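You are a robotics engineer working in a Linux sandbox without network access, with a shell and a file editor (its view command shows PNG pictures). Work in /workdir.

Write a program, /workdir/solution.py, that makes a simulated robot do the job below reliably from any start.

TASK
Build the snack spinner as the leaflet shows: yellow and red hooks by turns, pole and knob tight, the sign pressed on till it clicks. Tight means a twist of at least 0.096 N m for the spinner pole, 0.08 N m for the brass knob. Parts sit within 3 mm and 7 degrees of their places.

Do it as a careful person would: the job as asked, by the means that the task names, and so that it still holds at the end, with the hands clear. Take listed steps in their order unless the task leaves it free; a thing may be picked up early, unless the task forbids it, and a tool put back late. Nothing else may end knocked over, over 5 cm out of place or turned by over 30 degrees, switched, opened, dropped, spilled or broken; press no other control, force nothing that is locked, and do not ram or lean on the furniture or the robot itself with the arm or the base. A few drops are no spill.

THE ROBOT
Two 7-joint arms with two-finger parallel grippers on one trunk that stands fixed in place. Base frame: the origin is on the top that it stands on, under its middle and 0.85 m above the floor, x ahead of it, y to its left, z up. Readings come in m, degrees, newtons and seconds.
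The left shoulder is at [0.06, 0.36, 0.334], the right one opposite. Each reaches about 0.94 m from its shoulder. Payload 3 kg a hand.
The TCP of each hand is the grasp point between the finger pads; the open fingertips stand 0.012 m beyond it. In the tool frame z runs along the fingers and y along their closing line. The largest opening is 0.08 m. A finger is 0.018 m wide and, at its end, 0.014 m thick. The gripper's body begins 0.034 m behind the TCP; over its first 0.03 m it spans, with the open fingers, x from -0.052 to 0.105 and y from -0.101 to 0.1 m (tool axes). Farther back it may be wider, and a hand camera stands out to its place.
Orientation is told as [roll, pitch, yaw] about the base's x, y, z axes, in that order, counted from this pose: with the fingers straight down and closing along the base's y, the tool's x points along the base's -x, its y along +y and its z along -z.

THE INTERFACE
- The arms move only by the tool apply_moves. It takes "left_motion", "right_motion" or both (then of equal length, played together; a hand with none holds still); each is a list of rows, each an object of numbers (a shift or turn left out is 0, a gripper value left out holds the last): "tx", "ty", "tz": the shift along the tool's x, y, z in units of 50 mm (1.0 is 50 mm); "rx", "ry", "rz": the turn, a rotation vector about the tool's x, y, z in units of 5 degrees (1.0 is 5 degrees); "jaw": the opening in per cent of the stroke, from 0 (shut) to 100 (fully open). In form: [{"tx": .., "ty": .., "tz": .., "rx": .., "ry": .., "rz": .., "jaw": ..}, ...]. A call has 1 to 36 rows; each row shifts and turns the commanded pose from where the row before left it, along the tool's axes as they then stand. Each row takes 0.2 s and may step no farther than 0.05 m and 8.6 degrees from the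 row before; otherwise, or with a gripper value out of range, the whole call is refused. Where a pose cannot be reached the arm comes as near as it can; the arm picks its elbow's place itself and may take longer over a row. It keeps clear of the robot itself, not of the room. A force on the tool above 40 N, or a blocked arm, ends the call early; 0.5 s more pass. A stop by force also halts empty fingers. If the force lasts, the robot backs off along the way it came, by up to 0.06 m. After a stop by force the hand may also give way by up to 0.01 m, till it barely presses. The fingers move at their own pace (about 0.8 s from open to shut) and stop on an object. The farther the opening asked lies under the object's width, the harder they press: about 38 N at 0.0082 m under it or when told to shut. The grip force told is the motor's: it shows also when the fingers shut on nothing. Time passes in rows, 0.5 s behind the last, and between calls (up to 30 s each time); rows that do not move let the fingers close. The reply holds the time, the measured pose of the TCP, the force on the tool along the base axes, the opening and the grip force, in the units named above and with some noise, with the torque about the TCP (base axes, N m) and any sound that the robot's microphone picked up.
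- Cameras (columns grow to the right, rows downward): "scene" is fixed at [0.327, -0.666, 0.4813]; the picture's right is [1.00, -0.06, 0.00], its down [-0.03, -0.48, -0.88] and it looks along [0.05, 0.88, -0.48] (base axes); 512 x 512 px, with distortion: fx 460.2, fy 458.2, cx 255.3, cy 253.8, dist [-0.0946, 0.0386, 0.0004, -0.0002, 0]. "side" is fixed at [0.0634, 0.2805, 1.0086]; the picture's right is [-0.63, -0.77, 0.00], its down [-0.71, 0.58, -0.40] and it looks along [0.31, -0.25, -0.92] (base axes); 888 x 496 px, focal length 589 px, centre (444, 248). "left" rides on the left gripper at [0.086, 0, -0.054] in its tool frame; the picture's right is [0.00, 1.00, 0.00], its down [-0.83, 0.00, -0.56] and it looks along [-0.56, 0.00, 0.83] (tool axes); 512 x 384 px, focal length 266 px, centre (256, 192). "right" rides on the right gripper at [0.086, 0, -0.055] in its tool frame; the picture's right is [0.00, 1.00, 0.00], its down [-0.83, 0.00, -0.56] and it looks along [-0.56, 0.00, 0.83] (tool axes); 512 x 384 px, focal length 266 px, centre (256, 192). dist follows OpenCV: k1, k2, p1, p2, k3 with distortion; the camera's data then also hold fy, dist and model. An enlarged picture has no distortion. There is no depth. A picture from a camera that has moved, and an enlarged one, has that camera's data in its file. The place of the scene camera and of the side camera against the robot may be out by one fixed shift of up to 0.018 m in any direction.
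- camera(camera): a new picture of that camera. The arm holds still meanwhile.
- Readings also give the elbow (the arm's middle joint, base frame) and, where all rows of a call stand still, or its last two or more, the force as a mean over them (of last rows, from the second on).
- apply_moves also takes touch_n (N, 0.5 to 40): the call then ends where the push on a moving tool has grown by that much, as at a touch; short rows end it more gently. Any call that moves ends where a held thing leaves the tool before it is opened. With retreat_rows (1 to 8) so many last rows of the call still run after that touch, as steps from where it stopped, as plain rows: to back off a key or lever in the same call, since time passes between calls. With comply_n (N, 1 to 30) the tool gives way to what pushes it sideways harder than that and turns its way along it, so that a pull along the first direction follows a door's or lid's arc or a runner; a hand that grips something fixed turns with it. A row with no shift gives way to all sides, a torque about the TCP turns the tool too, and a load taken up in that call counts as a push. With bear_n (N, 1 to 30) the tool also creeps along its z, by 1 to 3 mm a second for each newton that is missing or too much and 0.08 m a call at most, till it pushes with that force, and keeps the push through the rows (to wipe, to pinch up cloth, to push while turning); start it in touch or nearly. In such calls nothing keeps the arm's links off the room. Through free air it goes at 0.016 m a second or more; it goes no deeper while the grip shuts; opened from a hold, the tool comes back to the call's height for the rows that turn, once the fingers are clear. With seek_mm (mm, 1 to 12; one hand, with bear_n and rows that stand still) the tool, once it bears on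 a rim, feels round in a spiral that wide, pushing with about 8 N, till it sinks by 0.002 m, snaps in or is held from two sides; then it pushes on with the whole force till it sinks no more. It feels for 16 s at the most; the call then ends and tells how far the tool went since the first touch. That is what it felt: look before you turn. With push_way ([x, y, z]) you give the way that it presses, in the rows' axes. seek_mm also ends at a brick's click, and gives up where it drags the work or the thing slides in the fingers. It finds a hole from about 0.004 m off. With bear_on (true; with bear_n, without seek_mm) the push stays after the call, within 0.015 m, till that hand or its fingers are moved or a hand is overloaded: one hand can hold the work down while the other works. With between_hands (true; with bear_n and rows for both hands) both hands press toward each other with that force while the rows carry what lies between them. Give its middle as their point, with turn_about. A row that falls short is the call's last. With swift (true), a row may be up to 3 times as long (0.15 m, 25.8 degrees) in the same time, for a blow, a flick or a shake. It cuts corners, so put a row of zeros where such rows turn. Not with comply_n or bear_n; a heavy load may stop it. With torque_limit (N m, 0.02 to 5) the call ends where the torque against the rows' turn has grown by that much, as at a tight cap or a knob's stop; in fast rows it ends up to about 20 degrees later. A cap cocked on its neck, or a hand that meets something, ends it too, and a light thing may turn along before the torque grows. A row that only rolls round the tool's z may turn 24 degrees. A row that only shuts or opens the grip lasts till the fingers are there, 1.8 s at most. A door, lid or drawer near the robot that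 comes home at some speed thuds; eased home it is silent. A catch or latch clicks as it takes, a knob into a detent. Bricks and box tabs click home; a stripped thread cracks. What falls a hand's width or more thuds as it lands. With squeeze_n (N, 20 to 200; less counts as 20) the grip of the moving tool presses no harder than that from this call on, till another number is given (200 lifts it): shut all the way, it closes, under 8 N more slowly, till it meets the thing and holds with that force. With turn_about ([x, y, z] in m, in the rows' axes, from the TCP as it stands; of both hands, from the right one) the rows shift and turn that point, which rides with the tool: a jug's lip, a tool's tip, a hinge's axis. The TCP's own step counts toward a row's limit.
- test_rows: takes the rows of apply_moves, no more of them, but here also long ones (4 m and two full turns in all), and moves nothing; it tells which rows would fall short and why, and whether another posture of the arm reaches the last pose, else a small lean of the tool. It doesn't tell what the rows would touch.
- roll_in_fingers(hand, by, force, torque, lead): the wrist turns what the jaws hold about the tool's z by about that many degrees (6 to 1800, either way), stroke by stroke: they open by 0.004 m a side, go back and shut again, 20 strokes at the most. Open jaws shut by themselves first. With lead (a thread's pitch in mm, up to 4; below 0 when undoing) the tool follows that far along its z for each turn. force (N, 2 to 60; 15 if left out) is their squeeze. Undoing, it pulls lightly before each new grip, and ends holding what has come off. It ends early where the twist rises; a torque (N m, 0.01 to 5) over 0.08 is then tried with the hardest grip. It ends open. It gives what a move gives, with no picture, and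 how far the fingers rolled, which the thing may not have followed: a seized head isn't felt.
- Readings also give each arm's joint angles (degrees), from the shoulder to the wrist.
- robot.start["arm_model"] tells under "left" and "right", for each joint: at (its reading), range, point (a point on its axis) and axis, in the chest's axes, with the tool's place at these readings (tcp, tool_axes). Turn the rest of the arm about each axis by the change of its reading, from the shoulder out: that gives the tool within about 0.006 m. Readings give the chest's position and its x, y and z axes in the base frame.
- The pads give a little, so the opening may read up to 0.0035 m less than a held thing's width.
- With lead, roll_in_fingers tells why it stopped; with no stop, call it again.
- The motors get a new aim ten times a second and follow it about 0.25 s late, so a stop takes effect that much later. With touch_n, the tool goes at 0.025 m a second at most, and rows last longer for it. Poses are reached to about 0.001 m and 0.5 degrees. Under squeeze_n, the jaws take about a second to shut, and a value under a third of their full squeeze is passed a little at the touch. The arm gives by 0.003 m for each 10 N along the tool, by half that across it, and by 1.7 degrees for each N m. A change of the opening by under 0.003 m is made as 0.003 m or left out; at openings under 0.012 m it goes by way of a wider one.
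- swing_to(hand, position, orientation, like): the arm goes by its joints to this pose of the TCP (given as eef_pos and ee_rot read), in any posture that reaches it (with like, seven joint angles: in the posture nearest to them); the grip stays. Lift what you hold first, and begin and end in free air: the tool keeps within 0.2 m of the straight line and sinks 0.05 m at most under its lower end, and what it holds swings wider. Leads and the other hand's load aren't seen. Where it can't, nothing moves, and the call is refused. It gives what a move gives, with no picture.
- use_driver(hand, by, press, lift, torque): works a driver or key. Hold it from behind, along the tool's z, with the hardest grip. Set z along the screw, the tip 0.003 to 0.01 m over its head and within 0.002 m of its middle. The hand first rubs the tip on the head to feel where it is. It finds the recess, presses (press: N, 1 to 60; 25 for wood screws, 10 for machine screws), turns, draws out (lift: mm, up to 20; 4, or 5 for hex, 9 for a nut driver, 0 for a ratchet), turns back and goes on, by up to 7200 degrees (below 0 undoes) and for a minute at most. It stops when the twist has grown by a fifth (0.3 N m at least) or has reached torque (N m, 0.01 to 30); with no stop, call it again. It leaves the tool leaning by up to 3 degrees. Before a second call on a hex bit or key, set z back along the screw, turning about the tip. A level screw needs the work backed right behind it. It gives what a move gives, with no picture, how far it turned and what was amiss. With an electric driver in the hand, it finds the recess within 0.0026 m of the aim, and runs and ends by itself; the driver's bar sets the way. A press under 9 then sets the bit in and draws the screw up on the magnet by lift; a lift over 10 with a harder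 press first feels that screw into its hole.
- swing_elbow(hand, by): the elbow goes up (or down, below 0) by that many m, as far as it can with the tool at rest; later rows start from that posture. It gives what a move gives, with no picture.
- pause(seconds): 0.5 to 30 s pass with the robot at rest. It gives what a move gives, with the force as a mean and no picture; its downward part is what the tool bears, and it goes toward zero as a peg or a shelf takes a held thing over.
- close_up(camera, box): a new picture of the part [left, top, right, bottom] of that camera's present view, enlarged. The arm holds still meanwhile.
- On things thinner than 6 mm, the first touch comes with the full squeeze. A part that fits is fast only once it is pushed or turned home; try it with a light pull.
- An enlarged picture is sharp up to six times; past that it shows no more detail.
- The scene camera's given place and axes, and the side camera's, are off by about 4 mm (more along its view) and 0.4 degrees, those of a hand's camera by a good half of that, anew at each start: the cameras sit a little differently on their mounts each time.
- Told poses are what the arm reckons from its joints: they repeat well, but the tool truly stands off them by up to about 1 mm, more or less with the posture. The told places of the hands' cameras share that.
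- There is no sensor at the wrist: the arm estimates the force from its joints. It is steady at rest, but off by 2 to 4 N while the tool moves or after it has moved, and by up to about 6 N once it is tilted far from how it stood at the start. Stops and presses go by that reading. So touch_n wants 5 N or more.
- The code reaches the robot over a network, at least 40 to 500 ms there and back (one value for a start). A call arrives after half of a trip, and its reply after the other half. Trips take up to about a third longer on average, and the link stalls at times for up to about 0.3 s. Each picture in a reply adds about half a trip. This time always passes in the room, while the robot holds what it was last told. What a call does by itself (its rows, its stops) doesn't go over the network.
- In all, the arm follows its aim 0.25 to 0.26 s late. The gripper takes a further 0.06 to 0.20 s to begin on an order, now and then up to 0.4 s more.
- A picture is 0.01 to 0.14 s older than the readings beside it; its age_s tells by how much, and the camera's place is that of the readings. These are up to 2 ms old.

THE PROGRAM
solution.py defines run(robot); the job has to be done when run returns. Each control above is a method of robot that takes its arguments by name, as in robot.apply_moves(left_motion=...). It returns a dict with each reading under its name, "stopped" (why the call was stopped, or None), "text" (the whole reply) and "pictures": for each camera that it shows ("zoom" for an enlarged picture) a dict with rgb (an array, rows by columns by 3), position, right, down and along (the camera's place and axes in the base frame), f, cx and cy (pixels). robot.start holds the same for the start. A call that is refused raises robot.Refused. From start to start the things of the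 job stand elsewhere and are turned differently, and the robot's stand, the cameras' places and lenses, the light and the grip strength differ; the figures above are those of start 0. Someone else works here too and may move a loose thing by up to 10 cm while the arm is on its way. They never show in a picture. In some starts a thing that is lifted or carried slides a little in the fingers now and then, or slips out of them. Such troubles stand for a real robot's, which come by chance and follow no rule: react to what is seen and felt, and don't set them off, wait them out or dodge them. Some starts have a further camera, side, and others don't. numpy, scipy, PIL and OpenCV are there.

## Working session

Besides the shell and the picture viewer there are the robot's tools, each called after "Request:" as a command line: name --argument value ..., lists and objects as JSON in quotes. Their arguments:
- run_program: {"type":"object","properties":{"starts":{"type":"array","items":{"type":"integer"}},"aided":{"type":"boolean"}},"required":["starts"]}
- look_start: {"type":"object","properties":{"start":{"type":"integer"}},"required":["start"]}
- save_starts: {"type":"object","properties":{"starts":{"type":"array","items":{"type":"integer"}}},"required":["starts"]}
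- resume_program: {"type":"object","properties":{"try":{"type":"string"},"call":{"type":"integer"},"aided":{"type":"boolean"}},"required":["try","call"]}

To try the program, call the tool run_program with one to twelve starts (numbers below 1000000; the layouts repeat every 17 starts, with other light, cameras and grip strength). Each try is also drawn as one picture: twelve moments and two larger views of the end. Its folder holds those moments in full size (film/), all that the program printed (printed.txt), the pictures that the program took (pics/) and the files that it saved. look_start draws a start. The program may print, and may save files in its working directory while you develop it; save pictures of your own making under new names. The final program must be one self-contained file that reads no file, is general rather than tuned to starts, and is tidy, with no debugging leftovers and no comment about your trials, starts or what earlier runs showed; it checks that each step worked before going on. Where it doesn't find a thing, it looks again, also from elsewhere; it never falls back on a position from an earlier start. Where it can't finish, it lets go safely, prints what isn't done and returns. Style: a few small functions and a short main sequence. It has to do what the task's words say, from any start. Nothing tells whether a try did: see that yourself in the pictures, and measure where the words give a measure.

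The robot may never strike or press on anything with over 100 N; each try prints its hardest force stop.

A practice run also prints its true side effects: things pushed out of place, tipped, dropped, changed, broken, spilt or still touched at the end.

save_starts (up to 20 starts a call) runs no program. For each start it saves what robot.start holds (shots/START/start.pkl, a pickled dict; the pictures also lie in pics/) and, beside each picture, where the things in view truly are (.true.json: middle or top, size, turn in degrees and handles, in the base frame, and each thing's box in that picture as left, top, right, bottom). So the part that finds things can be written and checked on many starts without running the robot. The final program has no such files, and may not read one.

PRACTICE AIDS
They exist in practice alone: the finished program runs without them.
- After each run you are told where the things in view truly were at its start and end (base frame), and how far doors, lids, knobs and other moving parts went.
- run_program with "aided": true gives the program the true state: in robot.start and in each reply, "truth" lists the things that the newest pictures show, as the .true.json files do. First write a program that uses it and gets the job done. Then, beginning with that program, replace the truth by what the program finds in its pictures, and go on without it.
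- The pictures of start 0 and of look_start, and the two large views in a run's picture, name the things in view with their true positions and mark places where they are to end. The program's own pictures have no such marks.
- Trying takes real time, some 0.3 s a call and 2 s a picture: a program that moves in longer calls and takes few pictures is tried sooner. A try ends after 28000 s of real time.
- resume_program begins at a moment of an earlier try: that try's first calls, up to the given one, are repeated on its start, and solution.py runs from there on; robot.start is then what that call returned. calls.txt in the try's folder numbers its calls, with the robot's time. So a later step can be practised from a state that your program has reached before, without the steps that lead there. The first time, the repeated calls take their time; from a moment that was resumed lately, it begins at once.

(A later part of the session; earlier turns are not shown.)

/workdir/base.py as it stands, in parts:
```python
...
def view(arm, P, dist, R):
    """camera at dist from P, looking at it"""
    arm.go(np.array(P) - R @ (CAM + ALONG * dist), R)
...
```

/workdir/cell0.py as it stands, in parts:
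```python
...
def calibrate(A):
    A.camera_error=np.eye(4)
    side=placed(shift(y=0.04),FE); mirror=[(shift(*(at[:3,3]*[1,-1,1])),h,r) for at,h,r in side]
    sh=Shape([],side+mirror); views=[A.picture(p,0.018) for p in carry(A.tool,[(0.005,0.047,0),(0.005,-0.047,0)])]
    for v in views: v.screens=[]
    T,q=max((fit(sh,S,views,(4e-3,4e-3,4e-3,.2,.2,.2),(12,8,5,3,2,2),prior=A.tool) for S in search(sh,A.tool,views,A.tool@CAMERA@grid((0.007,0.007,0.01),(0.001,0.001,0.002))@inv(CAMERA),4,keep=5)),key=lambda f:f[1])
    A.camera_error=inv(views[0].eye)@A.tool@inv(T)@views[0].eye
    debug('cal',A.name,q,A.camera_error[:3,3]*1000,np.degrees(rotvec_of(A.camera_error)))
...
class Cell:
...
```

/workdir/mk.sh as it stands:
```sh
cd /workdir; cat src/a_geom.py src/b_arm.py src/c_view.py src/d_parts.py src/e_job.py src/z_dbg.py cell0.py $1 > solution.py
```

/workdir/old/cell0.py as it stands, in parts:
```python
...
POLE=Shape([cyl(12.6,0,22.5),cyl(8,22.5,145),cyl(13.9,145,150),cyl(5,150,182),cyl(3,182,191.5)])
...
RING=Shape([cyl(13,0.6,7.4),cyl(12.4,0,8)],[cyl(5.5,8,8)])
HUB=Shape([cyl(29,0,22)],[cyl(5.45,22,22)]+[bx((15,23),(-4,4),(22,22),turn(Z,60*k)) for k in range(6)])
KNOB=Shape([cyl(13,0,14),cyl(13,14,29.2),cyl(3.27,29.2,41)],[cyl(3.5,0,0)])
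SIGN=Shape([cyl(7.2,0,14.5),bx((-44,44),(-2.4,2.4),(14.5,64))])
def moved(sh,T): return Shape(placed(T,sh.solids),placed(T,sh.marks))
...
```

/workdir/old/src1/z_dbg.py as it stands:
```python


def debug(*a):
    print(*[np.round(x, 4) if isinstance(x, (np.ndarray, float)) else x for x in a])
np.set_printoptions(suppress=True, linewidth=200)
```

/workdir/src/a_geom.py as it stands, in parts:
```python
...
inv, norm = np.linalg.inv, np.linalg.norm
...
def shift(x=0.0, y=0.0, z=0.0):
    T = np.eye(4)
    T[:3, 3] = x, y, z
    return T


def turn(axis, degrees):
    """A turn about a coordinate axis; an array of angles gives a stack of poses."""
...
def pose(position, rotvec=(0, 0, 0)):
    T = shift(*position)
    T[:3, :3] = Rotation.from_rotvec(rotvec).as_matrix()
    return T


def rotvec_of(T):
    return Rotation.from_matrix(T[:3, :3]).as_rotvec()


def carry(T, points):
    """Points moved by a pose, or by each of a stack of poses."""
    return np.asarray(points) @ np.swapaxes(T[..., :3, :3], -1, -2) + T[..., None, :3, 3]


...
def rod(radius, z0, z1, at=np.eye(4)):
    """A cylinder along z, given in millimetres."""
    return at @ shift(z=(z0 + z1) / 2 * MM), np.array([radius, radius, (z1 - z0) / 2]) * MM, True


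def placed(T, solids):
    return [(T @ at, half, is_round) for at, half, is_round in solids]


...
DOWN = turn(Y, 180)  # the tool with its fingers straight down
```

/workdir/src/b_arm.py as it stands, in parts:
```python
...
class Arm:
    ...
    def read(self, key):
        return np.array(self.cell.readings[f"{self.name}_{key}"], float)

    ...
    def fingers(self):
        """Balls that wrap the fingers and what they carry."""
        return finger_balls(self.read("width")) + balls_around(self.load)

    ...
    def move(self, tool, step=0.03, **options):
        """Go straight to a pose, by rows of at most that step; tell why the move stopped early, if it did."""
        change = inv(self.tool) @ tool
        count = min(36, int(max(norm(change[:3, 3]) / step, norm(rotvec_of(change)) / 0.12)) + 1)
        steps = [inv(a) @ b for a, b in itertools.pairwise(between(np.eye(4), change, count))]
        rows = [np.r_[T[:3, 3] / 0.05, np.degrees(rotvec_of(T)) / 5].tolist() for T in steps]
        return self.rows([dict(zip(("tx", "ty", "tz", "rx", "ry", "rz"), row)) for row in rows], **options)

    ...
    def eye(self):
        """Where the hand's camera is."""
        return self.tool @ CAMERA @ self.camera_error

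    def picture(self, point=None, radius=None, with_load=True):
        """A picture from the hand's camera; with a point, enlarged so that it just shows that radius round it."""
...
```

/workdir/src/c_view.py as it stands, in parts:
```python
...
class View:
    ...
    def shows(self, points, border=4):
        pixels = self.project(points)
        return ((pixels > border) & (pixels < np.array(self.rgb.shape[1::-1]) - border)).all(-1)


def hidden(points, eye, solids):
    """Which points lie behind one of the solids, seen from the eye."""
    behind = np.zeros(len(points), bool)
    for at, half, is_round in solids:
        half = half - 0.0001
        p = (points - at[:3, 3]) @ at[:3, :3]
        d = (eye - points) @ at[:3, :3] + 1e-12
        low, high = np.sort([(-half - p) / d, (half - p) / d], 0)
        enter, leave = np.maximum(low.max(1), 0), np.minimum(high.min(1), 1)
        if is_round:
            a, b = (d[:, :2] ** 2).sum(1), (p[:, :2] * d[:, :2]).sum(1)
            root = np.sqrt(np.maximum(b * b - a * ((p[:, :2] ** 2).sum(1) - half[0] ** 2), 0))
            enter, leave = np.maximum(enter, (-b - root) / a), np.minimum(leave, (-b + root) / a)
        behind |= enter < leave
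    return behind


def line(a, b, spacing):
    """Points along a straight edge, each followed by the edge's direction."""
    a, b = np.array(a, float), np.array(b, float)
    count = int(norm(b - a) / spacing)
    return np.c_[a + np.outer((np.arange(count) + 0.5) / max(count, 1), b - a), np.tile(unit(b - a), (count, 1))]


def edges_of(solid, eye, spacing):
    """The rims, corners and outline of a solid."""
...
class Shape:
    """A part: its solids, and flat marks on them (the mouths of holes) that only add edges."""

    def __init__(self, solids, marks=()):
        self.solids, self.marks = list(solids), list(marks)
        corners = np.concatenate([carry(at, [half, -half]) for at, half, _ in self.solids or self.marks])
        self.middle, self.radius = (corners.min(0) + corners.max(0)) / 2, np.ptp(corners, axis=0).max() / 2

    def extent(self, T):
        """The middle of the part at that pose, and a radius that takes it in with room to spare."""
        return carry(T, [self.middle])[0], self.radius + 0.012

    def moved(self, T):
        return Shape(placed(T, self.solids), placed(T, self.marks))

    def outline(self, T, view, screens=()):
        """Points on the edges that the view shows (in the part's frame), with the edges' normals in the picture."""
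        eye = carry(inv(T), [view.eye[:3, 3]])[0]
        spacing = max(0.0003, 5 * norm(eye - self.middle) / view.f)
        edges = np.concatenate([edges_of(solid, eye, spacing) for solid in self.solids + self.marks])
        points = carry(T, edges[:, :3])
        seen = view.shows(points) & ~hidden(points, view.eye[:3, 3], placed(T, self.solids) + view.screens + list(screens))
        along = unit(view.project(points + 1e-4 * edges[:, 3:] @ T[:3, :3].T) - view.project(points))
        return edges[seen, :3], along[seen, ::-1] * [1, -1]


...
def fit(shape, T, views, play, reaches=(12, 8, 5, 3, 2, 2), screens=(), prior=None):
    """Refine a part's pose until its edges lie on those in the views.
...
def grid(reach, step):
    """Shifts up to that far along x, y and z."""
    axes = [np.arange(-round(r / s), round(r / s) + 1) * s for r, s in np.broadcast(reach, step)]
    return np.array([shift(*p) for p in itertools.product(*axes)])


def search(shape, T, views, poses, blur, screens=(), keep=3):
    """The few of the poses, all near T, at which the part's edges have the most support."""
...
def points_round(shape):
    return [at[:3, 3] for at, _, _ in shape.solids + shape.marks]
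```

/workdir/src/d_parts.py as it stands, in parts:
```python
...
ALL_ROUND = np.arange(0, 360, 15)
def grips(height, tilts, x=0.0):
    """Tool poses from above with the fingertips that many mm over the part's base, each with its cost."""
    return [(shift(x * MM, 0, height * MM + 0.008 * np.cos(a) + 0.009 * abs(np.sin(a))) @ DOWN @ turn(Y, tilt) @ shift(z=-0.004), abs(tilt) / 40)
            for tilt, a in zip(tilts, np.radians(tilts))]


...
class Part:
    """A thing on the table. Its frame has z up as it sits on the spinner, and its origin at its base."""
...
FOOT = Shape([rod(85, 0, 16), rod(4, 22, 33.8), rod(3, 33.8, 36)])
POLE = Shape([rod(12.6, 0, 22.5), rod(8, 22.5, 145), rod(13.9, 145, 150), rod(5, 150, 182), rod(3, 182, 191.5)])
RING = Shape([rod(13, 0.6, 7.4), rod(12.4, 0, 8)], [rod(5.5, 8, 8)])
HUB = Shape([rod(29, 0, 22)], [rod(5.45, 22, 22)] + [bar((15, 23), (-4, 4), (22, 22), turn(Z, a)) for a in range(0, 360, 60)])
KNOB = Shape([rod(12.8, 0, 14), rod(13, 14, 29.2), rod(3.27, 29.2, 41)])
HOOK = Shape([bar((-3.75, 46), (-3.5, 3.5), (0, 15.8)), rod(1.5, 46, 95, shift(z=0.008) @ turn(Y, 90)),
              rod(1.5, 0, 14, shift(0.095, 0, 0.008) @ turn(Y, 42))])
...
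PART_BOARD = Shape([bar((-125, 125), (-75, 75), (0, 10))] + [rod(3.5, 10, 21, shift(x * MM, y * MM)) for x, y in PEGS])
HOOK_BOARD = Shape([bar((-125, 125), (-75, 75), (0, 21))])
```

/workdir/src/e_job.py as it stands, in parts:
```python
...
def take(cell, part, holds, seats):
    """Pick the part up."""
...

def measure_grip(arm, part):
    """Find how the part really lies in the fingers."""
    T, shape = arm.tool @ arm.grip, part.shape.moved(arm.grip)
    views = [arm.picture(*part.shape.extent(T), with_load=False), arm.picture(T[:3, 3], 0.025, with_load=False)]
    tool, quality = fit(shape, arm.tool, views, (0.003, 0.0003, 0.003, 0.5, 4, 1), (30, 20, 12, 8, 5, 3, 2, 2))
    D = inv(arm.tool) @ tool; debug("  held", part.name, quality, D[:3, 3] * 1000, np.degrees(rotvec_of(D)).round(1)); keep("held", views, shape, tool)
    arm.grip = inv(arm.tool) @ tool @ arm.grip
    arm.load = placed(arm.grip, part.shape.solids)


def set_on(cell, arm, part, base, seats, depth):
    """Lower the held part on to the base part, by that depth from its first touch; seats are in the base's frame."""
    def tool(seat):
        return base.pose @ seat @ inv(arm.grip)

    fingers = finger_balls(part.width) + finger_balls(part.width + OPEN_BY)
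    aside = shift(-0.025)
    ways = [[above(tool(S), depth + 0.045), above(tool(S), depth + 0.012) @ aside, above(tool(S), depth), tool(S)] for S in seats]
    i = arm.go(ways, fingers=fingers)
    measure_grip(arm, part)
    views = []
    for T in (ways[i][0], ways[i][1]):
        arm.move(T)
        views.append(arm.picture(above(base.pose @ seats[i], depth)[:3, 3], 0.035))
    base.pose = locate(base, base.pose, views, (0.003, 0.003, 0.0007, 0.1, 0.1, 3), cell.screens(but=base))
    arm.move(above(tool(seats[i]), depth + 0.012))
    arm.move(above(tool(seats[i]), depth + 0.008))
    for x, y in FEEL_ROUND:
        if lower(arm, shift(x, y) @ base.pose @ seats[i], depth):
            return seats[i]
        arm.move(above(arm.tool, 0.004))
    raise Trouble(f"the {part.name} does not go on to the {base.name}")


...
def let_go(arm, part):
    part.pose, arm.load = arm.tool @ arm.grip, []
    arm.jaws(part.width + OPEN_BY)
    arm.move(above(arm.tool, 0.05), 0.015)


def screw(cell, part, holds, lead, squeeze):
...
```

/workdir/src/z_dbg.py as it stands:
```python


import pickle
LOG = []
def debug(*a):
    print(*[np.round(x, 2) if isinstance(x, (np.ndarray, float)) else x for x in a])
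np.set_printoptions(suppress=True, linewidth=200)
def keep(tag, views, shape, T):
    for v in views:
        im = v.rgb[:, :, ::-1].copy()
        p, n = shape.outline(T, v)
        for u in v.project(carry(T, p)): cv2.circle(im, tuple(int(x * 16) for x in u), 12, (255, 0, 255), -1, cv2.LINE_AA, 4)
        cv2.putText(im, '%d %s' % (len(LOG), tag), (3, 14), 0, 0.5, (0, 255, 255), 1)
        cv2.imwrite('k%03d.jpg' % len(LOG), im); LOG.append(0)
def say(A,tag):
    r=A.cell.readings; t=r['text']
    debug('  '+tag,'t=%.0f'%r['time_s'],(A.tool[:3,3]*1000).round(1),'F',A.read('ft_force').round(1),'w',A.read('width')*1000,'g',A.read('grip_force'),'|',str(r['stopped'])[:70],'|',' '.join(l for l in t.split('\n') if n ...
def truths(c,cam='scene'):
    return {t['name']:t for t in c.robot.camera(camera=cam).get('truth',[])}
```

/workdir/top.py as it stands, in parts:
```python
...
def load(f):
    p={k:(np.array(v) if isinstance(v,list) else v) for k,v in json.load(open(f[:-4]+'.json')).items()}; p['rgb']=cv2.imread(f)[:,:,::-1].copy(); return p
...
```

```bash
cd /workdir && cat cell0.py e4.py; cat mont.py last.sh; ls runs | tail -5; ls runs/022_start3; cat runs/022_start3/printed.txt
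```

```text
def seg(a,b): return bar(*[sorted(v) for v in zip(a,b)])
FE=[seg((8.79,9.47,-5),(8.79,9.47,8)),seg((-7,8.35,-5.6),(7,8.35,-5.6)),seg((8.79,14.35,-5),(8.79,14.35,8)),seg((8.79,3,-5.6),(8.79,7,-5.6)),seg((-8.79,1.5,-5.6),(-8.79,6,-5.6))]
def calibrate(A):
    A.camera_error=np.eye(4)
    side=placed(shift(y=0.04),FE); mirror=[(shift(*(at[:3,3]*[1,-1,1])),h,r) for at,h,r in side]
    sh=Shape([],side+mirror); views=[A.picture(p,0.018) for p in carry(A.tool,[(0.005,0.047,0),(0.005,-0.047,0)])]
    for v in views: v.screens=[]
    T,q=max((fit(sh,S,views,(4e-3,4e-3,4e-3,.2,.2,.2),(12,8,5,3,2,2),prior=A.tool) for S in search(sh,A.tool,views,A.tool@CAMERA@grid((0.007,0.007,0.01),(0.001,0.001,0.002))@inv(CAMERA),4,keep=5)),key=lambda f:f[1])
    A.camera_error=inv(views[0].eye)@A.tool@inv(T)@views[0].eye
    debug('cal',A.name,q,A.camera_error[:3,3]*1000,np.degrees(rotvec_of(A.camera_error)))
def eye_at(P,az,el,d,roll=0):
    return shift(*P)@turn(Z,az)@turn(Y,-90-el)@turn(Z,-90+roll)@shift(z=-d)@inv(CAMERA)
class Cell:
    def __init__(s, robot):
        s.robot=robot; s.readings=dict(robot.start); s.arms=[Arm(s,'right'),Arm(s,'left')]; s.dy=0; s.parts=[]
    def lens(s,n): return 266.,np.array([512,384])
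    def screens(s,but=None): return [x for p in s.parts if p is not but for x in p.solids]
    def obstacles(s,but=None):
        return [box((-1,1),(-2,2),(-1,0)),box((0.68,1),(-2,2),(0,2)),box((0.19,1),(0.525+s.dy,1),(0,2)),box((0.2,1),(-1,-0.31+s.dy),(0,0.28)),
          box((-0.3,0.05),(-0.05,0.05),(0,0.12)),box((-0.4,0.02),(-0.03,0.03),(0,1)),box((0,0.2),(-0.2,0.45),(0,0.33),shift(0.5)@turn(Y,36))]+s.screens(but)
    def park(s,A):
        P=np.array([0.36,0.38 if A.name=='left' else -0.33,0.55])
        if norm(A.tool[:3,3]-P)>0.02: A.go([[shift(*P)@turn(Z,y)@DOWN] for y in (0,30,-30)])
def run(robot):
    c=Cell(robot); R,L=c.arms
    T={t['name']:t for t in robot.start['truth']}
    def at(n,z): return shift(*T[n]['centre'][:2],z)@turn(Z,T[n]['yaw'])
    foot=Part('spinner foot',FOOT,[]); pole=Part('spinner pole',POLE,[],10,grips(153,[0]),ALL_ROUND)
    ring=Part('bearing ring',RING,[],26,grips(1.5,[0,15,-15,30,45]),ALL_ROUND); hub=Part('spinner hub',HUB,[],58,grips(4,[0,15,-15,30]),ALL_ROUND)
    knob=Part('brass knob',KNOB,[],26,[(shift(z=0.016)@DOWN@turn(Y,t),abs(abs(t)-60)/60) for t in (45,60,75,90,-45,-60,-75,-90)],ALL_ROUND)
    sign=Part('snack sign',SIGN,[],5,grips(42,[0,15,-15]),[0,180])
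    pb=Part('pb',PART_BOARD,[]); hb=Part('hb',HOOK_BOARD,[])
    foot.pose=at('spinner foot',0); pole.pose=at('spinner pole',0.01); ring.pose=at('bearing ring',0.01); hub.pose=at('spinner hub',0.01); sign.pose=at('snack sign',0.01)
    knob.pose=shift(0.324,-0.172,0.023)@turn(Z,39)@turn(Y,90)@shift(z=-0.0205)
    pb.pose=shift(0.357,-0.12)@turn(Z,3); hb.pose=at('hook board',0)@turn(Z,90)
    hooks=[]
    for t in robot.start['truth']:
        if t['name'].endswith(' hook'):
            h=Part(t['name'],HOOK,[],7,[(turn(Z,0)@shift(0.032)@turn(Z,s)@g,k) for s in (0,180) for g,k in grips(2.5,[0,15,-15,30,-30])]); h.pose=shift(*t['centre'][:2],0.021)@turn(Z,t['yaw'])@shift(-0.051); hooks.append(h)
    c.parts=[foot,pole,ring,hub,knob,sign,pb,hb]+hooks
    L.move(shift(0.45,0.38,0.38)@DOWN)
    calibrate(L); calibrate(R)
    def mount(part,base,z,depth):
        seats=[shift(z=z)@turn(Z,a) for a in ALL_ROUND]
        A=take(c,part,part.holds,[base.pose@S for S in seats])
        set_on(c,A,part,base,seats,depth); let_go(A,part); return A
    mount(pole,foot,0.0265,0.0095)
    screw(c,pole,pole.holds,0.0015,28); pole.pose[2,3]=0.022
    mount(ring,pole,0.150,0.042)
    mount(hub,pole,0.158,0.034)
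    mount(knob,pole,0.185,0.007)
    screw(c,knob,grips(6,[0]),0.001,20)
import sys,cv2,numpy as np
def mont(files,out,cols=3,w=None):
    ims=[cv2.imread(f) if isinstance(f,str) else f for f in files]
    if w: ims=[cv2.resize(i,(w,int(i.shape[0]*w/i.shape[1])),interpolation=cv2.INTER_AREA if w<i.shape[1] else cv2.INTER_CUBIC) for i in ims]
    H=max(i.shape[0] for i in ims);W=max(i.shape[1] for i in ims)
    rows=(len(ims)+cols-1)//cols
    o=np.zeros((rows*H,cols*W,3),np.uint8)
    for k,i in enumerate(ims):
        o[k//cols*H:k//cols*H+i.shape[0],k%cols*W:k%cols*W+i.shape[1]]=i
        if isinstance(files[k],str): cv2.putText(o,files[k].split('/')[-1][:-4],(k%cols*W+3,k//cols*H+12),0,0.4,(0,255,255),1)
    cv2.imwrite(out,o)
if __name__=='__main__':
    w=int(sys.argv[3]); mont(sys.argv[4:],sys.argv[1],int(sys.argv[2]),w or None)
ls -d /workdir/runs/* | tail -1
018_start3
019_start3
020_start3
021_start3
022_start3
calls.txt
film
film.png
k000.jpg
k001.jpg
k002.jpg
k003.jpg
k004.jpg
k005.jpg
k006.jpg
k007.jpg
k008.jpg
k009.jpg
k010.jpg
pics
printed.txt
solution.py
cal left 0.89 [-0.67  0.89 -0.86] [ 0.02 -0.01  0.01]
cal right 0.79 [ 1.74 -0.45 -4.4 ] [0.02 0.07 0.09]
grip spinner pole right 1.03 tilt 0.0 [ 28. -19.   3. 156.   1.  42.  87.]
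  locate spinner pole 0.74 [ 389.18 -163.57    9.86] [ 0.58  0.15 -0.14] [-0. -0. -0.]
  shut t=17 [ 389.1 -164.1  174.7] F [ 0.5  1.5 -1. ] w 9.9 g 29.5 | None | 
refused right [ -23.    9.   89.  132.  -12.   49. -185.] it found no way there; nothing moved
  held spinner pole 0.69 [-1.21  0.12  0.54] [-0.2  0.3  0. ]
  locate spinner foot 0.8 [273.87 103.74  -0.  ] [ 0.28  0.07 -0.  ] [ 0. -0.  0.]
    0.6,0.7,-17.3 0.7,-0.5,-15.8 -0.5,0.2,-14.3 -0.4,-0.0,-12.9 0.7,-0.2,-11.6 -0.3,-0.0,-10.0 -0.4,0.2,-8.6 0.2,0.6,-7.0 0.1,0.1,-5.5
  down t=45 [273.9 103.8 190.5] F [-0.4 -1.1 -6.4] w 9.9 g 28.5 | stopped in row 2 (right hand): the force on the tool changed by as muc | 
  left [0.53 1.05 1.53]
grip spinner pole right 0.53 tilt 0.0 [-21.   7.  86. 133.  -9.  47. -97.]
  locate spinner pole 0.75 [273.58 103.89  25.11] [-1.06 -0.61  0.15] [ 0.2  0.2 -0. ]
220.0 -140.0
  stroke 0 -0.02 [273.5 104.1 189.7] [  8.  11.  57. 134. -15.  40. -33.] [('spinner pole', 107.0, 0.122), ('spinner foot', -131.0, 0.018), ('spinner pole', 107.0, 0.122)] None
  stroke 1 0.01 [273.8 103.9 188.5] [  9.  11.  56. 134. -14.  40. -33.] [('spinner pole', -13.0, 0.121), ('spinner foot', -131.0, 0.018), ('spinner pole', -13.0, 0.121)] None
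  stroke 2 0.03 [273.7 103.8 188.2] [  9.  11.  56. 134. -14.  40. -33.] [('spinner pole', -133.0, 0.121), ('spinner foot', -131.0, 0.018), ('spinner pole', -133.0, 0.121)] None
  stroke 3 0.02 [273.6 103.9 188.3] [ 10.  10.  55. 134. -14.  40. -34.] [('spinner pole', 107.0, 0.12), ('spinner foot', -131.0, 0.018), ('spinner pole', 107.0, 0.12)] None
  stroke 4 -0.01 [273.4 104.  187.3] [ 11.  11.  54. 134. -14.  40. -34.] [('spinner pole', -13.0, 0.12), ('spinner foot', -131.0, 0.018), ('spinner pole', -13.0, 0.12)] None
  stroke 5 -0.03 [273.4 102.8 187. ] [ 11.  10.  54. 134. -13.  40. -34.] [('spinner pole', -133.0, 0.119), ('spinner foot', -131.0, 0.018), ('spinner pole', -133.0, 0.119)] None
  stroke 6 0.03 [273.8 103.7 186.4] [ 11.  10.  54. 134. -13.  40. -34.] [('spinner pole', 107.0, 0.119), ('spinner foot', -131.0, 0.018), ('spinner pole', 107.0, 0.119)] None
  stroke 7 0.01 [273.2 103.5 185.7] [ 12.  10.  53. 135. -13.  40. -34.] [('spinner pole', -13.0, 0.119), ('spinner foot', -131.0, 0.018), ('spinner pole', -13.0, 0.119)] None
  stroke 8 0.15 [273.6 103.8 184.5] [ 13.  11.  52. 134. -13.  40. -34.] [('spinner pole', -127.0, 0.118), ('spinner foot', -131.0, 0.018), ('spinner pole', -127.0, 0.118)] None
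grip bearing ring left 5.32 tilt 30.0 [ 48.  29.  26. 125. -72.  43. -49.]
  locate bearing ring 0.83 [ 258.29 -151.93   10.47] [ 1.26 -0.25  0.47] [-0.1  0.2  0. ]
  shut t=182 [ 255.6 -151.7   27.1] F [-0.5  2.1  0.7] w 24.3 g 28.4 | None | 
  held bearing ring 0.52 [3.38 0.14 1.64] [ -0.1 -14.3  -0.2]
  locate spinner pole 0.71 [273.14 105.17  22.33] [-0.67 -1.18  0.33] [-0.2 -0.   0. ]
    0.7,0.2,-49.4 0.3,-0.0,-48.4 -0.1,0.3,-46.9 -0.3,-0.6,-45.2 -0.2,-0.1,-43.6 -0.3,-0.1,-42.1 -0.4,0.1,-40.9 0.7,-0.2,-39.3 0.1,0.3,-37.6
  down t=204 [272.3  98.4 211.9] F [-1.1  1.6  1.4] w 23.9 g 28.6 | stopped in row 2 (left hand): the force on the tool changed by as much | 
  left [ -0.27   1.07 -24.35]
    1.0,1.0,-28.5
  down t=207 [272.1  98.4 211.6] F [-2.8  0.9 -0.1] w 23.9 g 28.8 | stopped in row 2 (left hand): the force on the tool changed by as much | 
  left [  0.93   1.07 -24.05]
    -0.1,2.2,-28.4
  down t=210 [272.2  98.3 211.6] F [-1.9  1.9  1.4] w 23.9 g 28.6 | stopped in row 2 (left hand): the force on the tool changed by as much | 
  left [ -0.17   2.17 -24.05]
    -1.1,1.0,-28.2
  down t=214 [272.4  98.5 211.5] F [-2.2  1.6  2.9] w 23.9 g 29.0 | stopped in row 2 (left hand): the force on the tool changed by as much | 
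  left [ -1.41   0.87 -23.99]
    -0.2,-0.0,-28.1
  down t=217 [272.3  98.6 211.1] F [-1.7  3.4  1. ] w 23.9 g 28.8 | stopped in row 2 (left hand): the force on the tool changed by as much | 
  left [ -0.31  -0.23 -23.59]
    1.7,1.1,-28.2
  down t=220 [272.3  98.4 210.7] F [-3.2  1.7  1.1] w 23.9 g 29.0 | stopped in row 2 (left hand): the force on the tool changed by as much | 
  left [  1.69   0.97 -23.19]
    1.3,2.4,-27.6
  down t=224 [272.3  98.3 210.9] F [-2.1  2.6  0.3] w 23.9 g 29.4 | stopped in row 2 (left hand): the force on the tool changed by as much | 
  left [  1.11   2.49 -23.39]
    -0.0,2.8,-26.9
  down t=227 [272.   98.3 210.5] F [-1.3  1.3  1.3] w 23.9 g 28.9 | stopped in row 2 (left hand): the force on the tool changed by as much | 
  left [ -0.01   3.07 -22.99]
    -1.7,2.3,-27.2
  down t=230 [272.3  98.2 210.5] F [-2.3  1.8  1.2] w 23.9 g 29.2 | stopped in row 2 (left hand): the force on the tool changed by as much | 
  left [ -1.72   2.59 -22.99]
    -2.2,1.0,-26.8
  down t=234 [272.3  98.2 210.1] F [-1.3  2.8  1.4] w 23.9 g 29.1 | stopped in row 2 (left hand): the force on the tool changed by as much | 
  left [ -2.31   1.17 -22.59]
    -1.6,-0.7,-26.7
  down t=237 [272.5  98.5 209.7] F [-1.9  2.7 -0.6] w 23.9 g 29.3 | stopped in row 2 (left hand): the force on the tool changed by as much | 
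  left [ -1.93  -0.54 -22.19]
    -0.3,-1.3,-27.1
  down t=240 [272.4  98.6 209.2] F [-2.5  2.5  0.5] w 23.9 g 28.8 | stopped in row 2 (left hand): the force on the tool changed by as much | 
  left [ -0.41  -1.23 -21.69]
    0.9,-0.6,-26.2
  down t=244 [272.4  98.6 208.8] F [-1.5  2.6  0.4] w 23.9 g 29.2 | stopped in row 2 (left hand): the force on the tool changed by as much | 
  left [  1.    -0.64 -21.29]
Traceback (most recent call last):
  File "solution.py", line 847, in run
    mount(ring,pole,0.150,0.042)
    ~~~~~^^^^^^^^^^^^^^^^^^^^^^^
  File "solution.py", line 844, in mount
    set_on(c,A,part,base,seats,depth); let_go(A,part); return A
    ~~~~~~^^^^^^^^^^^^^^^^^^^^^^^^^^^
  File "solution.py", line 726, in set_on
    raise Trouble(f"the {part.name} does not go on to the {base.name}")
<run_path>.Trouble: the bearing ring does not go on to the spinner pole
```

```bash
cd /workdir && python3 mont.py /tmp/m.png 4 400 runs/022_start3/k00[0-9].jpg runs/022_start3/k010.jpg; cat runs/022_start3/calls.txt | cut -c1-110 | grep -n -i "close_up\|camera" | head -40
```

```text
2:2 1.8 s close_up
3:3 2.0 s close_up
4:4 2.4 s close_up
5:5 2.7 s close_up
10:10 9.9 s close_up
23:23 30.8 s close_up
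24:24 31.0 s close_up
26:26 32.2 s close_up
28:28 33.5 s close_up
46:46 53.3 s close_up
58:58 67.6 s camera
68:68 79.8 s camera
78:78 92.0 s camera
88:88 104.0 s camera
98:98 116.0 s camera
108:108 127.6 s camera
118:118 139.7 s camera
128:128 151.5 s camera
138:138 163.3 s camera
146:146 175.5 s close_up
157:157 188.4 s close_up
158:158 188.6 s close_up
160:160 189.8 s close_up
162:162 191.1 s close_up
```

View /tmp/m.png

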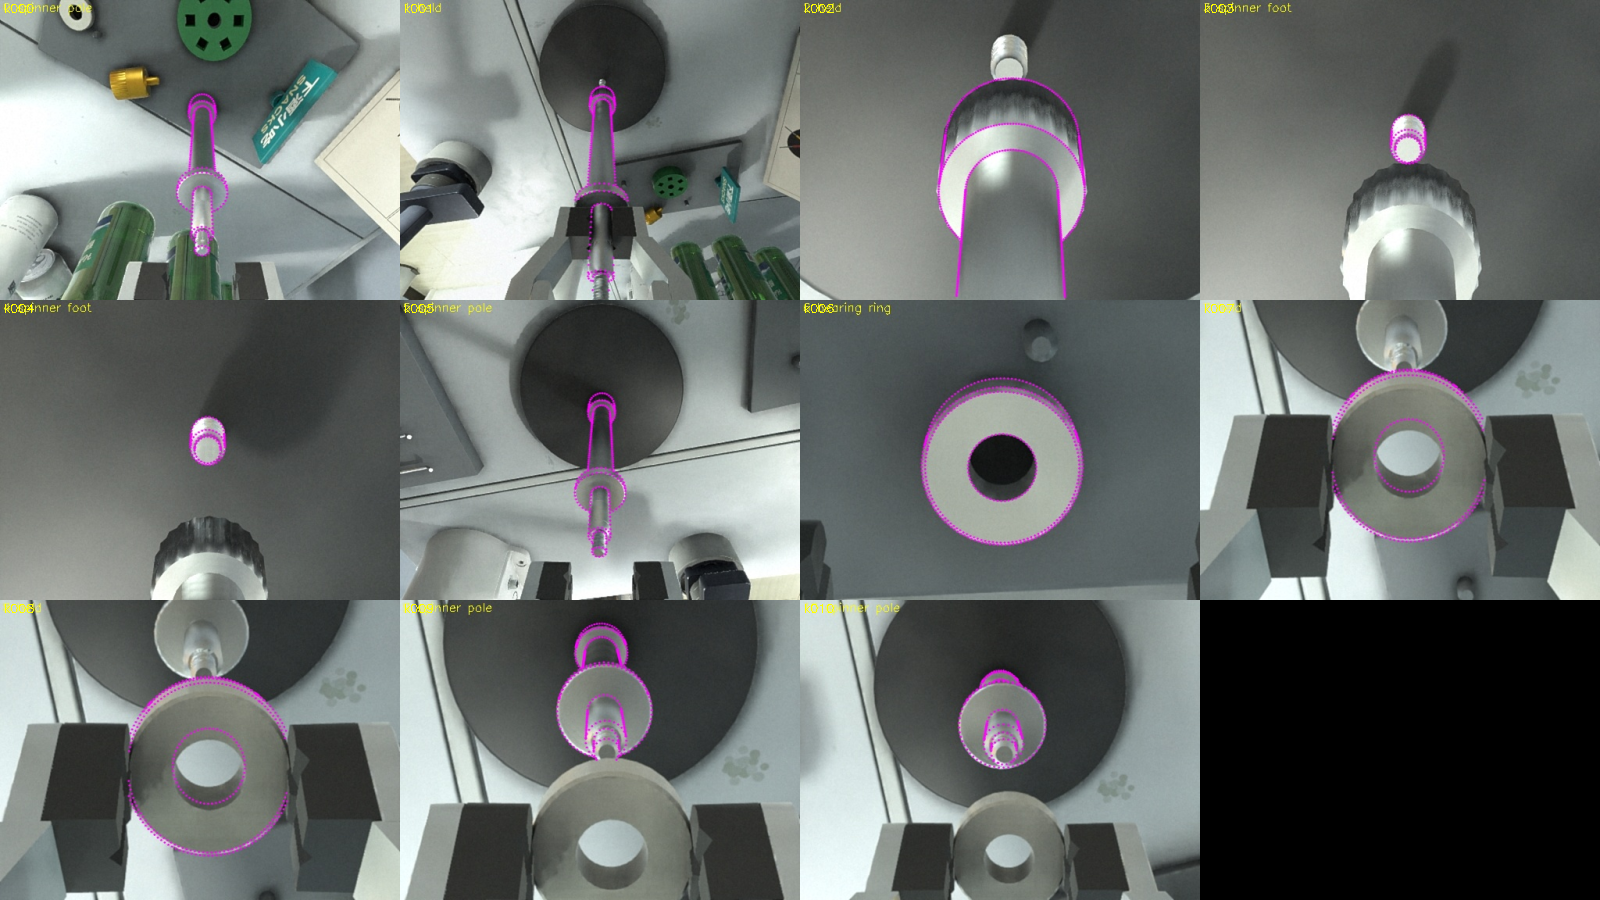

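View /workdir/start0/pics/000_side.png

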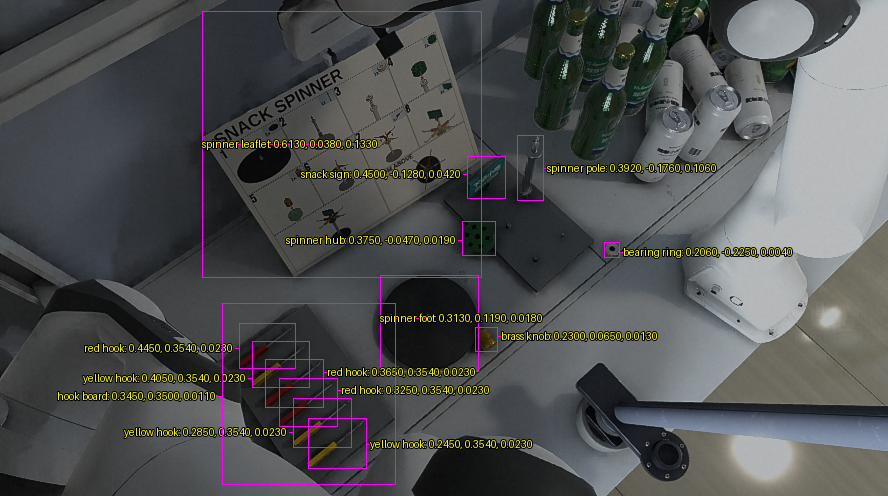

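View /workdir/start0/pics/000_scene.png

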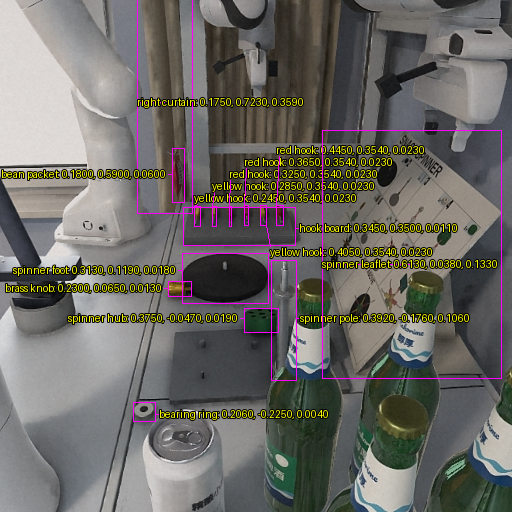

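```bash
cd /workdir && python3 - <<'E'
import re
s=open('src/c_view.py').read()
a=s.index('def hidden('); b=s.index('def line(')
s=s[:a]+'''def passage(points, eye, solid, growth):
    """Where the ways from the points to the eye enter and leave a solid, as shares of their length."""
    at, half, is_round = solid
    half = half + growth
    p = (points - at[:3, 3]) @ at[:3, :3]
    d = (eye - points) @ at[:3, :3] + 1e-12
    low, high = np.sort([(-half - p) / d, (half - p) / d], 0)
    enter, leave = np.maximum(low.max(1), 0), np.minimum(high.min(1), 1)
    if is_round:
        a, b = (d[:, :2] ** 2).sum(1), (p[:, :2] * d[:, :2]).sum(1)
        root = np.sqrt(np.maximum(b * b - a * ((p[:, :2] ** 2).sum(1) - half[0] ** 2), 0))
        enter, leave = np.maximum(enter, (-b - root) / a), np.minimum(leave, (-b + root) / a)
    return enter, leave


def hidden(points, eye, solids):
    """Which points lie behind one of the solids, seen from the eye."""
    return np.any([np.less(*passage(points, eye, solid, -0.0001)) for solid in solids] + [np.zeros(len(points), bool)], 0)


'''+s[b:]
s=s.replace('''    """A part: its solids, and flat marks on them (the mouths of holes) that only add edges."""

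    def __init__(self, solids, marks=()):
        self.solids, self.marks = list(solids), list(marks)
''','''    """A part: its solids, and the holes in them."""

    def __init__(self, solids, holes=()):
        self.solids, self.holes = list(solids), list(holes)
''').replace('self.marks','self.holes').replace('shape.marks','shape.holes')
s=s.replace('''        edges = np.concatenate([edges_of(solid, eye, spacing) for solid in self.solids + self.holes])
        points = carry(T, edges[:, :3])
        seen = view.shows(points) & ~hidden(points, view.eye[:3, 3], placed(T, self.solids) + view.screens + list(screens))
''','''        edges = [edges_of(solid, eye, spacing) for solid in self.solids]
        exits = [edge[:, :3] for edge in edges]
        for hole in self.holes:
            edges.append(edges_of(hole, eye, spacing))
            inside = edges[-1][:, :3]
            exits.append(inside + passage(inside, eye, hole, 0.00001)[1][:, None] * (eye - inside))
        edges, exits = np.concatenate(edges), np.concatenate(exits)
        points = carry(T, edges[:, :3])
        seen = view.shows(points) & ~hidden(exits, eye, self.solids + placed(inv(T), view.screens + list(screens)))
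''')
open('src/c_view.py','w').write(s)
s=open('src/d_parts.py').read()
s=s.replace('[rod(5.5, 8, 8)]','[rod(5.5, 0, 8)]').replace('[rod(5.45, 22, 22)]','[rod(5.45, 0, 22)]')
open('src/d_parts.py','w').write(s)
E
ls runs/022_start3/pics | head -50; cat runs/022_start3/pics/*157*.json | head -40; cat off.py | head -30
```

```text
000_left.json
000_left.png
000_right.json
000_right.png
000_scene.json
000_scene.png
000_side.json
000_side.png
002_zoom.json
002_zoom.png
003_zoom.json
003_zoom.png
004_zoom.json
004_zoom.png
005_zoom.json
005_zoom.png
011_zoom.json
011_zoom.png
029_zoom.json
029_zoom.png
030_zoom.json
030_zoom.png
032_zoom.json
032_zoom.png
034_zoom.json
034_zoom.png
056_zoom.json
056_zoom.png
071_scene.json
071_scene.png
083_scene.json
083_scene.png
095_scene.json
095_scene.png
107_scene.json
107_scene.png
119_scene.json
119_scene.png
130_scene.json
130_scene.png
141_scene.json
141_scene.png
152_scene.json
152_scene.png
163_scene.json
163_scene.png
172_zoom.json
172_zoom.png
184_zoom.json
184_zoom.png
import pickle,json,glob,time
for f in ('src/a_geom','src/b_arm','src/c_view','src/z_dbg','cell0'): exec(open(f'/workdir/{f}.py').read())
class Fake:
    def __init__(s,n): s.start=pickle.load(open(f'shots/{n}/start.pkl','rb'))
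def things(n):
    out={}
    for f in glob.glob(f'shots/{n}/pics/*.true.json'):
        for t in json.load(open(f))['things']: out[t['name'],tuple(t['centre'])]=t
    return list(out.values())
HOOK=Shape([bx((-3.75,46),(-3.5,3.5),(0,15.8)),bx((-3.8,3.8),(-3.8,3.8),(-12.7,0)),cyl(1.5,46,95,shift(z=0.008)@turn(Y,90))])cat: 'runs/022_start3/pics/*157*.json': No such file or directory
```

```bash
cd /workdir && python3 - <<'E'
s=open('src/e_job.py').read()
a=s.index('def measure_grip'); b=s.index('def set_on')
s=s[:a]+'''def measure_grip(arm, part):
    """Find how the part really lies in the fingers."""
    T, tool, shape = arm.tool @ arm.grip, arm.tool, part.shape.moved(arm.grip)
    views = [arm.picture(*part.shape.extent(T), with_load=False), arm.picture(T[:3, 3], 0.025, with_load=False)]
    pitches = np.arange(-12, 12, np.degrees(0.0006 / shape.radius))
    slides = (grid((0.007, 0, 0.007), 0.001)[:, None] @ turn(Y, pitches)).reshape(-1, 4, 4)
    starts = [tool] + search(shape, tool, views, tool @ slides, 4, keep=4)
    fits = [fit(shape, S, views, (0.003, 0.0003, 0.003, 0.5, 4, 1), (8, 5, 3, 2, 2)) for S in starts]
    tool, quality = max(fits, key=lambda f: f[1])
    D = inv(arm.tool) @ tool; debug("  held", part.name, quality, D[:3, 3] * 1000, np.degrees(rotvec_of(D)).round(1), [round(f[1], 2) for f in fits]); keep("held", views, shape, tool)
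    arm.grip = inv(arm.tool) @ tool @ arm.grip
    arm.load = placed(arm.grip, part.shape.solids)


'''+s[b:]
open('src/e_job.py','w').write(s)
s=open('src/z_dbg.py').read()
s+='''
class Counted:
    def __init__(s, robot, n=0): s.__dict__.update(r=robot, n=n)
    def __getattr__(s, k):
        v = getattr(s.r, k)
        if k in ('start', 'Refused'): return v
        def f(*a, **kw):
            s.__dict__['n'] += 1
            return v(*a, **kw)
        return f
def save_state(c, step):
    st = dict(step=step, n=c.robot.n, readings={k: v for k, v in c.readings.items() if k != 'pictures'}, poses=[p.pose for p in c.parts],
              arms=[{k: v for k, v in a.__dict__.items() if k not in ('cell', 'robot')} for a in c.arms], extra={k: v for k, v in c.__dict__.items() if k not in ('robot', 'readings', 'arms', 'parts')})
    pickle.dump(st, open('ck%d.pkl' % step, 'wb')); debug('== checkpoint', step, 'call', c.robot.n, 't', c.readings['time_s'])
'''
open('src/z_dbg.py','w').write(s)
s=open('cell0.py').read()
s=s.replace("def __init__(s, robot):\n        s.robot=robot; s.readings=dict(robot.start)","def __init__(s, robot, readings=None):\n        s.robot=robot; s.readings=dict(readings or robot.start)")
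open('cell0.py','w').write(s)
E
cat > e6a.py <<'E'
def setup(robot,RESUME):
    st=pickle.load(open(RESUME,'rb')) if RESUME else None
    c=Cell(Counted(robot,st['n'] if st else 0),st and st['readings']); R,L=c.arms
    T={t['name']:t for t in c.readings['truth']} if not st else None
    def at(n,z): return shift(*T[n]['centre'][:2],z)@turn(Z,T[n]['yaw'])
    foot=Part('spinner foot',FOOT,[]); pole=Part('spinner pole',POLE,[],10,grips(153,[0]),ALL_ROUND)
    ring=Part('bearing ring',RING,[],26,grips(1.5,[0,15,-15,30,45]),ALL_ROUND); hub=Part('spinner hub',HUB,[],58,grips(4,[0,15,-15,30]),ALL_ROUND)
    knob=Part('brass knob',KNOB,[],26,[(shift(z=0.016)@DOWN@turn(Y,t),abs(abs(t)-60)/60) for t in (45,60,75,90,-45,-60,-75,-90)],ALL_ROUND)
    sign=Part('snack sign',SIGN,[],5,grips(42,[0,15,-15]),[0,180])
    pb=Part('pb',PART_BOARD,[]); hb=Part('hb',HOOK_BOARD,[])
    hooks=[Part('hook',HOOK,[],7,[(shift(0.032)@turn(Z,s)@g,k) for s in (0,180) for g,k in grips(2.5,[0,15,-15,30,-30])]) for k in range(6)]
    c.parts=[foot,pole,ring,hub,knob,sign,pb,hb]+hooks
    if st:
        for p,P in zip(c.parts,st['poses']): p.pose=P
        for a,d in zip(c.arms,st['arms']): a.__dict__.update(d)
        c.__dict__.update(st['extra'])
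        return c,st['step']
    foot.pose=at('spinner foot',0); pole.pose=at('spinner pole',0.01); ring.pose=at('bearing ring',0.01); hub.pose=at('spinner hub',0.01); sign.pose=at('snack sign',0.01)
    knob.pose=shift(0.324,-0.172,0.023)@turn(Z,39)@turn(Y,90)@shift(z=-0.0205)
    pb.pose=shift(0.357,-0.12)@turn(Z,3); hb.pose=at('hook board',0)@turn(Z,90)
    ts=sorted([t for t in robot.start['truth'] if t['name'].endswith(' hook')],key=lambda t:t['centre'][0])
    c.colours=[t['name'] for t in ts]
    for h,t in zip(hooks,ts): h.pose=shift(*t['centre'][:2],0.021)@turn(Z,t['yaw'])@shift(-0.051)
    L.move(shift(0.45,0.38,0.38)@DOWN)
    calibrate(L); calibrate(R)
    return c,0
def mount(c,part,base,z,depth):
    seats=[shift(z=z)@turn(Z,a) for a in ALL_ROUND]
    A=take(c,part,part.holds,[base.pose@S for S in seats])
    set_on(c,A,part,base,seats,depth); let_go(A,part); return A
def go(c,first,steps):
    for k,f in enumerate(steps):
        if k>=first:
            save_state(c,k); f()
    save_state(c,len(steps))
E
cat > e6b.py <<'E'
def run(robot):
    c,first=setup(robot,None)
    foot,pole,ring,hub,knob,sign,pb,hb,*hooks=c.parts
    def sp(): screw(c,pole,pole.holds,0.0015,28); pole.pose[2,3]=0.022
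    go(c,first,[lambda:mount(c,pole,foot,0.0265,0.0095),sp,lambda:mount(c,ring,pole,0.150,0.042),lambda:mount(c,hub,pole,0.158,0.034),
      lambda:mount(c,knob,pole,0.185,0.007),lambda:screw(c,knob,grips(6,[0]),0.001,20)])
E
sed -i 's/cell0.py \$1/cell0.py "$@"/' mk.sh; sh mk.sh e6a.py e6b.py; cat mk.sh
```

```text
cd /workdir; cat src/a_geom.py src/b_arm.py src/c_view.py src/d_parts.py src/e_job.py src/z_dbg.py cell0.py "$@" > solution.py
```

Request:
run_program --starts '[3]' --aided true

```text
start 3: the program crashed; ended at 62 s after 54 calls; force stops 0; side effects: bottle/cap is still touched; picture: runs/023_start3/film.png
truly, at the start (base frame, m): spinner foot middle [0.274, 0.104, 0.018], turned -131.0 degrees; bearing ring middle [0.259, -0.153, 0.014], turned 135.0 degrees; spinner hub middle [0.356, -0.095, 0.021], turned -87.0 degrees; yellow hook middle [0.245, 0.354, 0.023], turned -90.0 degrees; yellow hook middle [0.285, 0.354, 0.023], turned -90.0 degrees; red hook middle [0.325, 0.354, 0.023], turned -90.0 degrees; red hook middle [0.365, 0.354, 0.023], turned -90.0 degrees; yellow hook middle [0.405, 0.354, 0.023], turned -90.0 degrees; red hook middle [0.445, 0.354, 0.023], turned -90.0 degrees; spinner pole middle [0.389, -0.163, 0.106], turned -87.0 degrees; brass knob middle [0.325, -0.174, 0.023], turned 39.0 degrees; snack sign middle [0.447, -0.116, 0.042], turned -87.0 degrees; spinner leaflet middle [0.62, 0.066, 0.133], turned -88.0 degrees; right curtain middle [0.176, 0.723, 0.359], slid to 0.6446 (shut 0.0, open 0.806); hook board middle [0.345, 0.35, 0.011], turned -90.0 degrees; bean packet middle [0.18, 0.59, 0.06], turned -90.0 degrees
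truly, at the end (base frame, m): spinner foot middle [0.274, 0.104, 0.018], turned -131.0 degrees; bearing ring middle [0.259, -0.153, 0.014], turned 135.0 degrees; spinner hub middle [0.356, -0.095, 0.021], turned -87.0 degrees; yellow hook middle [0.245, 0.354, 0.023], turned -90.0 degrees; yellow hook middle [0.285, 0.354, 0.023], turned -90.0 degrees; red hook middle [0.325, 0.354, 0.023], turned -90.0 degrees; red hook middle [0.365, 0.354, 0.023], turned -90.0 degrees; yellow hook middle [0.405, 0.354, 0.023], turned -90.0 degrees; red hook middle [0.445, 0.354, 0.023], turned -90.0 degrees; spinner pole middle [0.274, 0.104, 0.122], turned -132.0 degrees; brass knob middle [0.324, -0.172, 0.023], turned 121.0 degrees; snack sign middle [0.447, -0.116, 0.042], turned -87.0 degrees; pole board middle [0.357, -0.12, 0.011], turned -87.0 degrees; hook board middle [0.345, 0.35, 0.011], turned -90.0 degrees; spinner leaflet middle [0.62, 0.066, 0.133], turned -88.0 degrees; right curtain middle [0.176, 0.723, 0.359], slid to 0.6446 (shut 0.0, open 0.806)
truly, parts that move: right curtain slides from 0 (shut) to 806 (open) mm: 644.6 at the start, 644.6 to 644.6 on the way, 644.6 at the end
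5 t 1.6
grip spinner pole right 1.03 tilt 0.0 [ 28. -19.   3. 156.   1.  42.  87.]
  locate spinner pole 0.73 [ 389.12 -163.62    9.8 ] [ 0.62  0.09 -0.2 ] [-0.  0.  0.]
  shut t=17 [ 389.6 -164.   175.1] F [ 0.5 -0.1 -0.6] w 9.9 g 29.1 | None | 
refused right [ -23.    9.   89.  132.  -12.   49. -185.] it found no way there; nothing moved
  held spinner pole 0.66 [-0.53  0.16  1.04] [-0.2  0.5  0. ] [np.float64(0.66), np.float64(0.66), np.float64(0.6), np.float64(0.55), np.float64(0.6)]
  locate spinner foot 0.8 [273.99 103.98   0.14] [0.02 0.   0.14] [ 0.  0. -0.]
    -0.1,0.6,-17.7 -0.4,-0.0,-15.9 -0.5,0.2,-14.5 0.6,0.1,-12.9 -0.3,0.4,-11.4 0.7,0.2,-10.0 -0.6,-0.6,-8.5 -0.8,-0.2,-6.9 0.2,-0.6,-5.5
  down t=46 [273.8 103.4 191.4] F [-0.1 -2.4 -3.5] w 9.9 g 28.6 | stopped in row 2 (right hand): the force on the tool changed by as muc | 
  left [0.13 0.22 1.28]
== checkpoint 1 call 43 t 48.2
grip spinner pole right 0.61 tilt 0.0 [ -23.   16.   89.  132.  -22.   49. -193.]
  locate spinner pole 0.76 [273.16 103.66  25.29] [ 0.53 -0.45 -0.07] [ 0.1 -0.2  0. ]
320.0 -40.0
Traceback (most recent call last):
  File "solution.py", line 888, in run
    go(c,first,[lambda:mount(c,pole,foot,0.0265,0.0095),sp,lambda:mount(c,ring,pole,0.150,0.042),lambda:mount(c,hub,pole,0.158,0.034),
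    ~~^^^^^^^^^^^^^^^^^^^^^^^^^^^^^^^^^^^^^^^^^^^^^^^^^^^^^^^^^^^^^^^^^^^^^^^^^^^^^^^^^^^^^^^^^^^^^^^^^^^^^^^^^^^^^^^^^^^^^^^^^^^^^^^^
  File "solution.py", line 882, in go
    save_state(c,k); f()
                     ~^^
  File "solution.py", line 887, in sp
    def sp(): screw(c,pole,pole.holds,0.0015,28); pole.pose[2,3]=0.022
              ~~~~~^^^^^^^^^^^^^^^^^^^^^^^^^^^^^
  File "solution.py", line 777, in screw
    arm.roll(-60 if stroke == 0 else -120)
    ~~~~~~~~^^^^^^^^^^^^^^^^^^^^^^^^^^^^^^
  File "solution.py", line 373, in roll
    raise Trouble(f"the {self.name} hand was stopped: {self.cell.readings['stopped']}")
<run_path>.Trouble: the right hand was stopped: stopped in row 5 (right hand): the arm was blocked (forearm on something outside); the commanded pose is now the measured one
```

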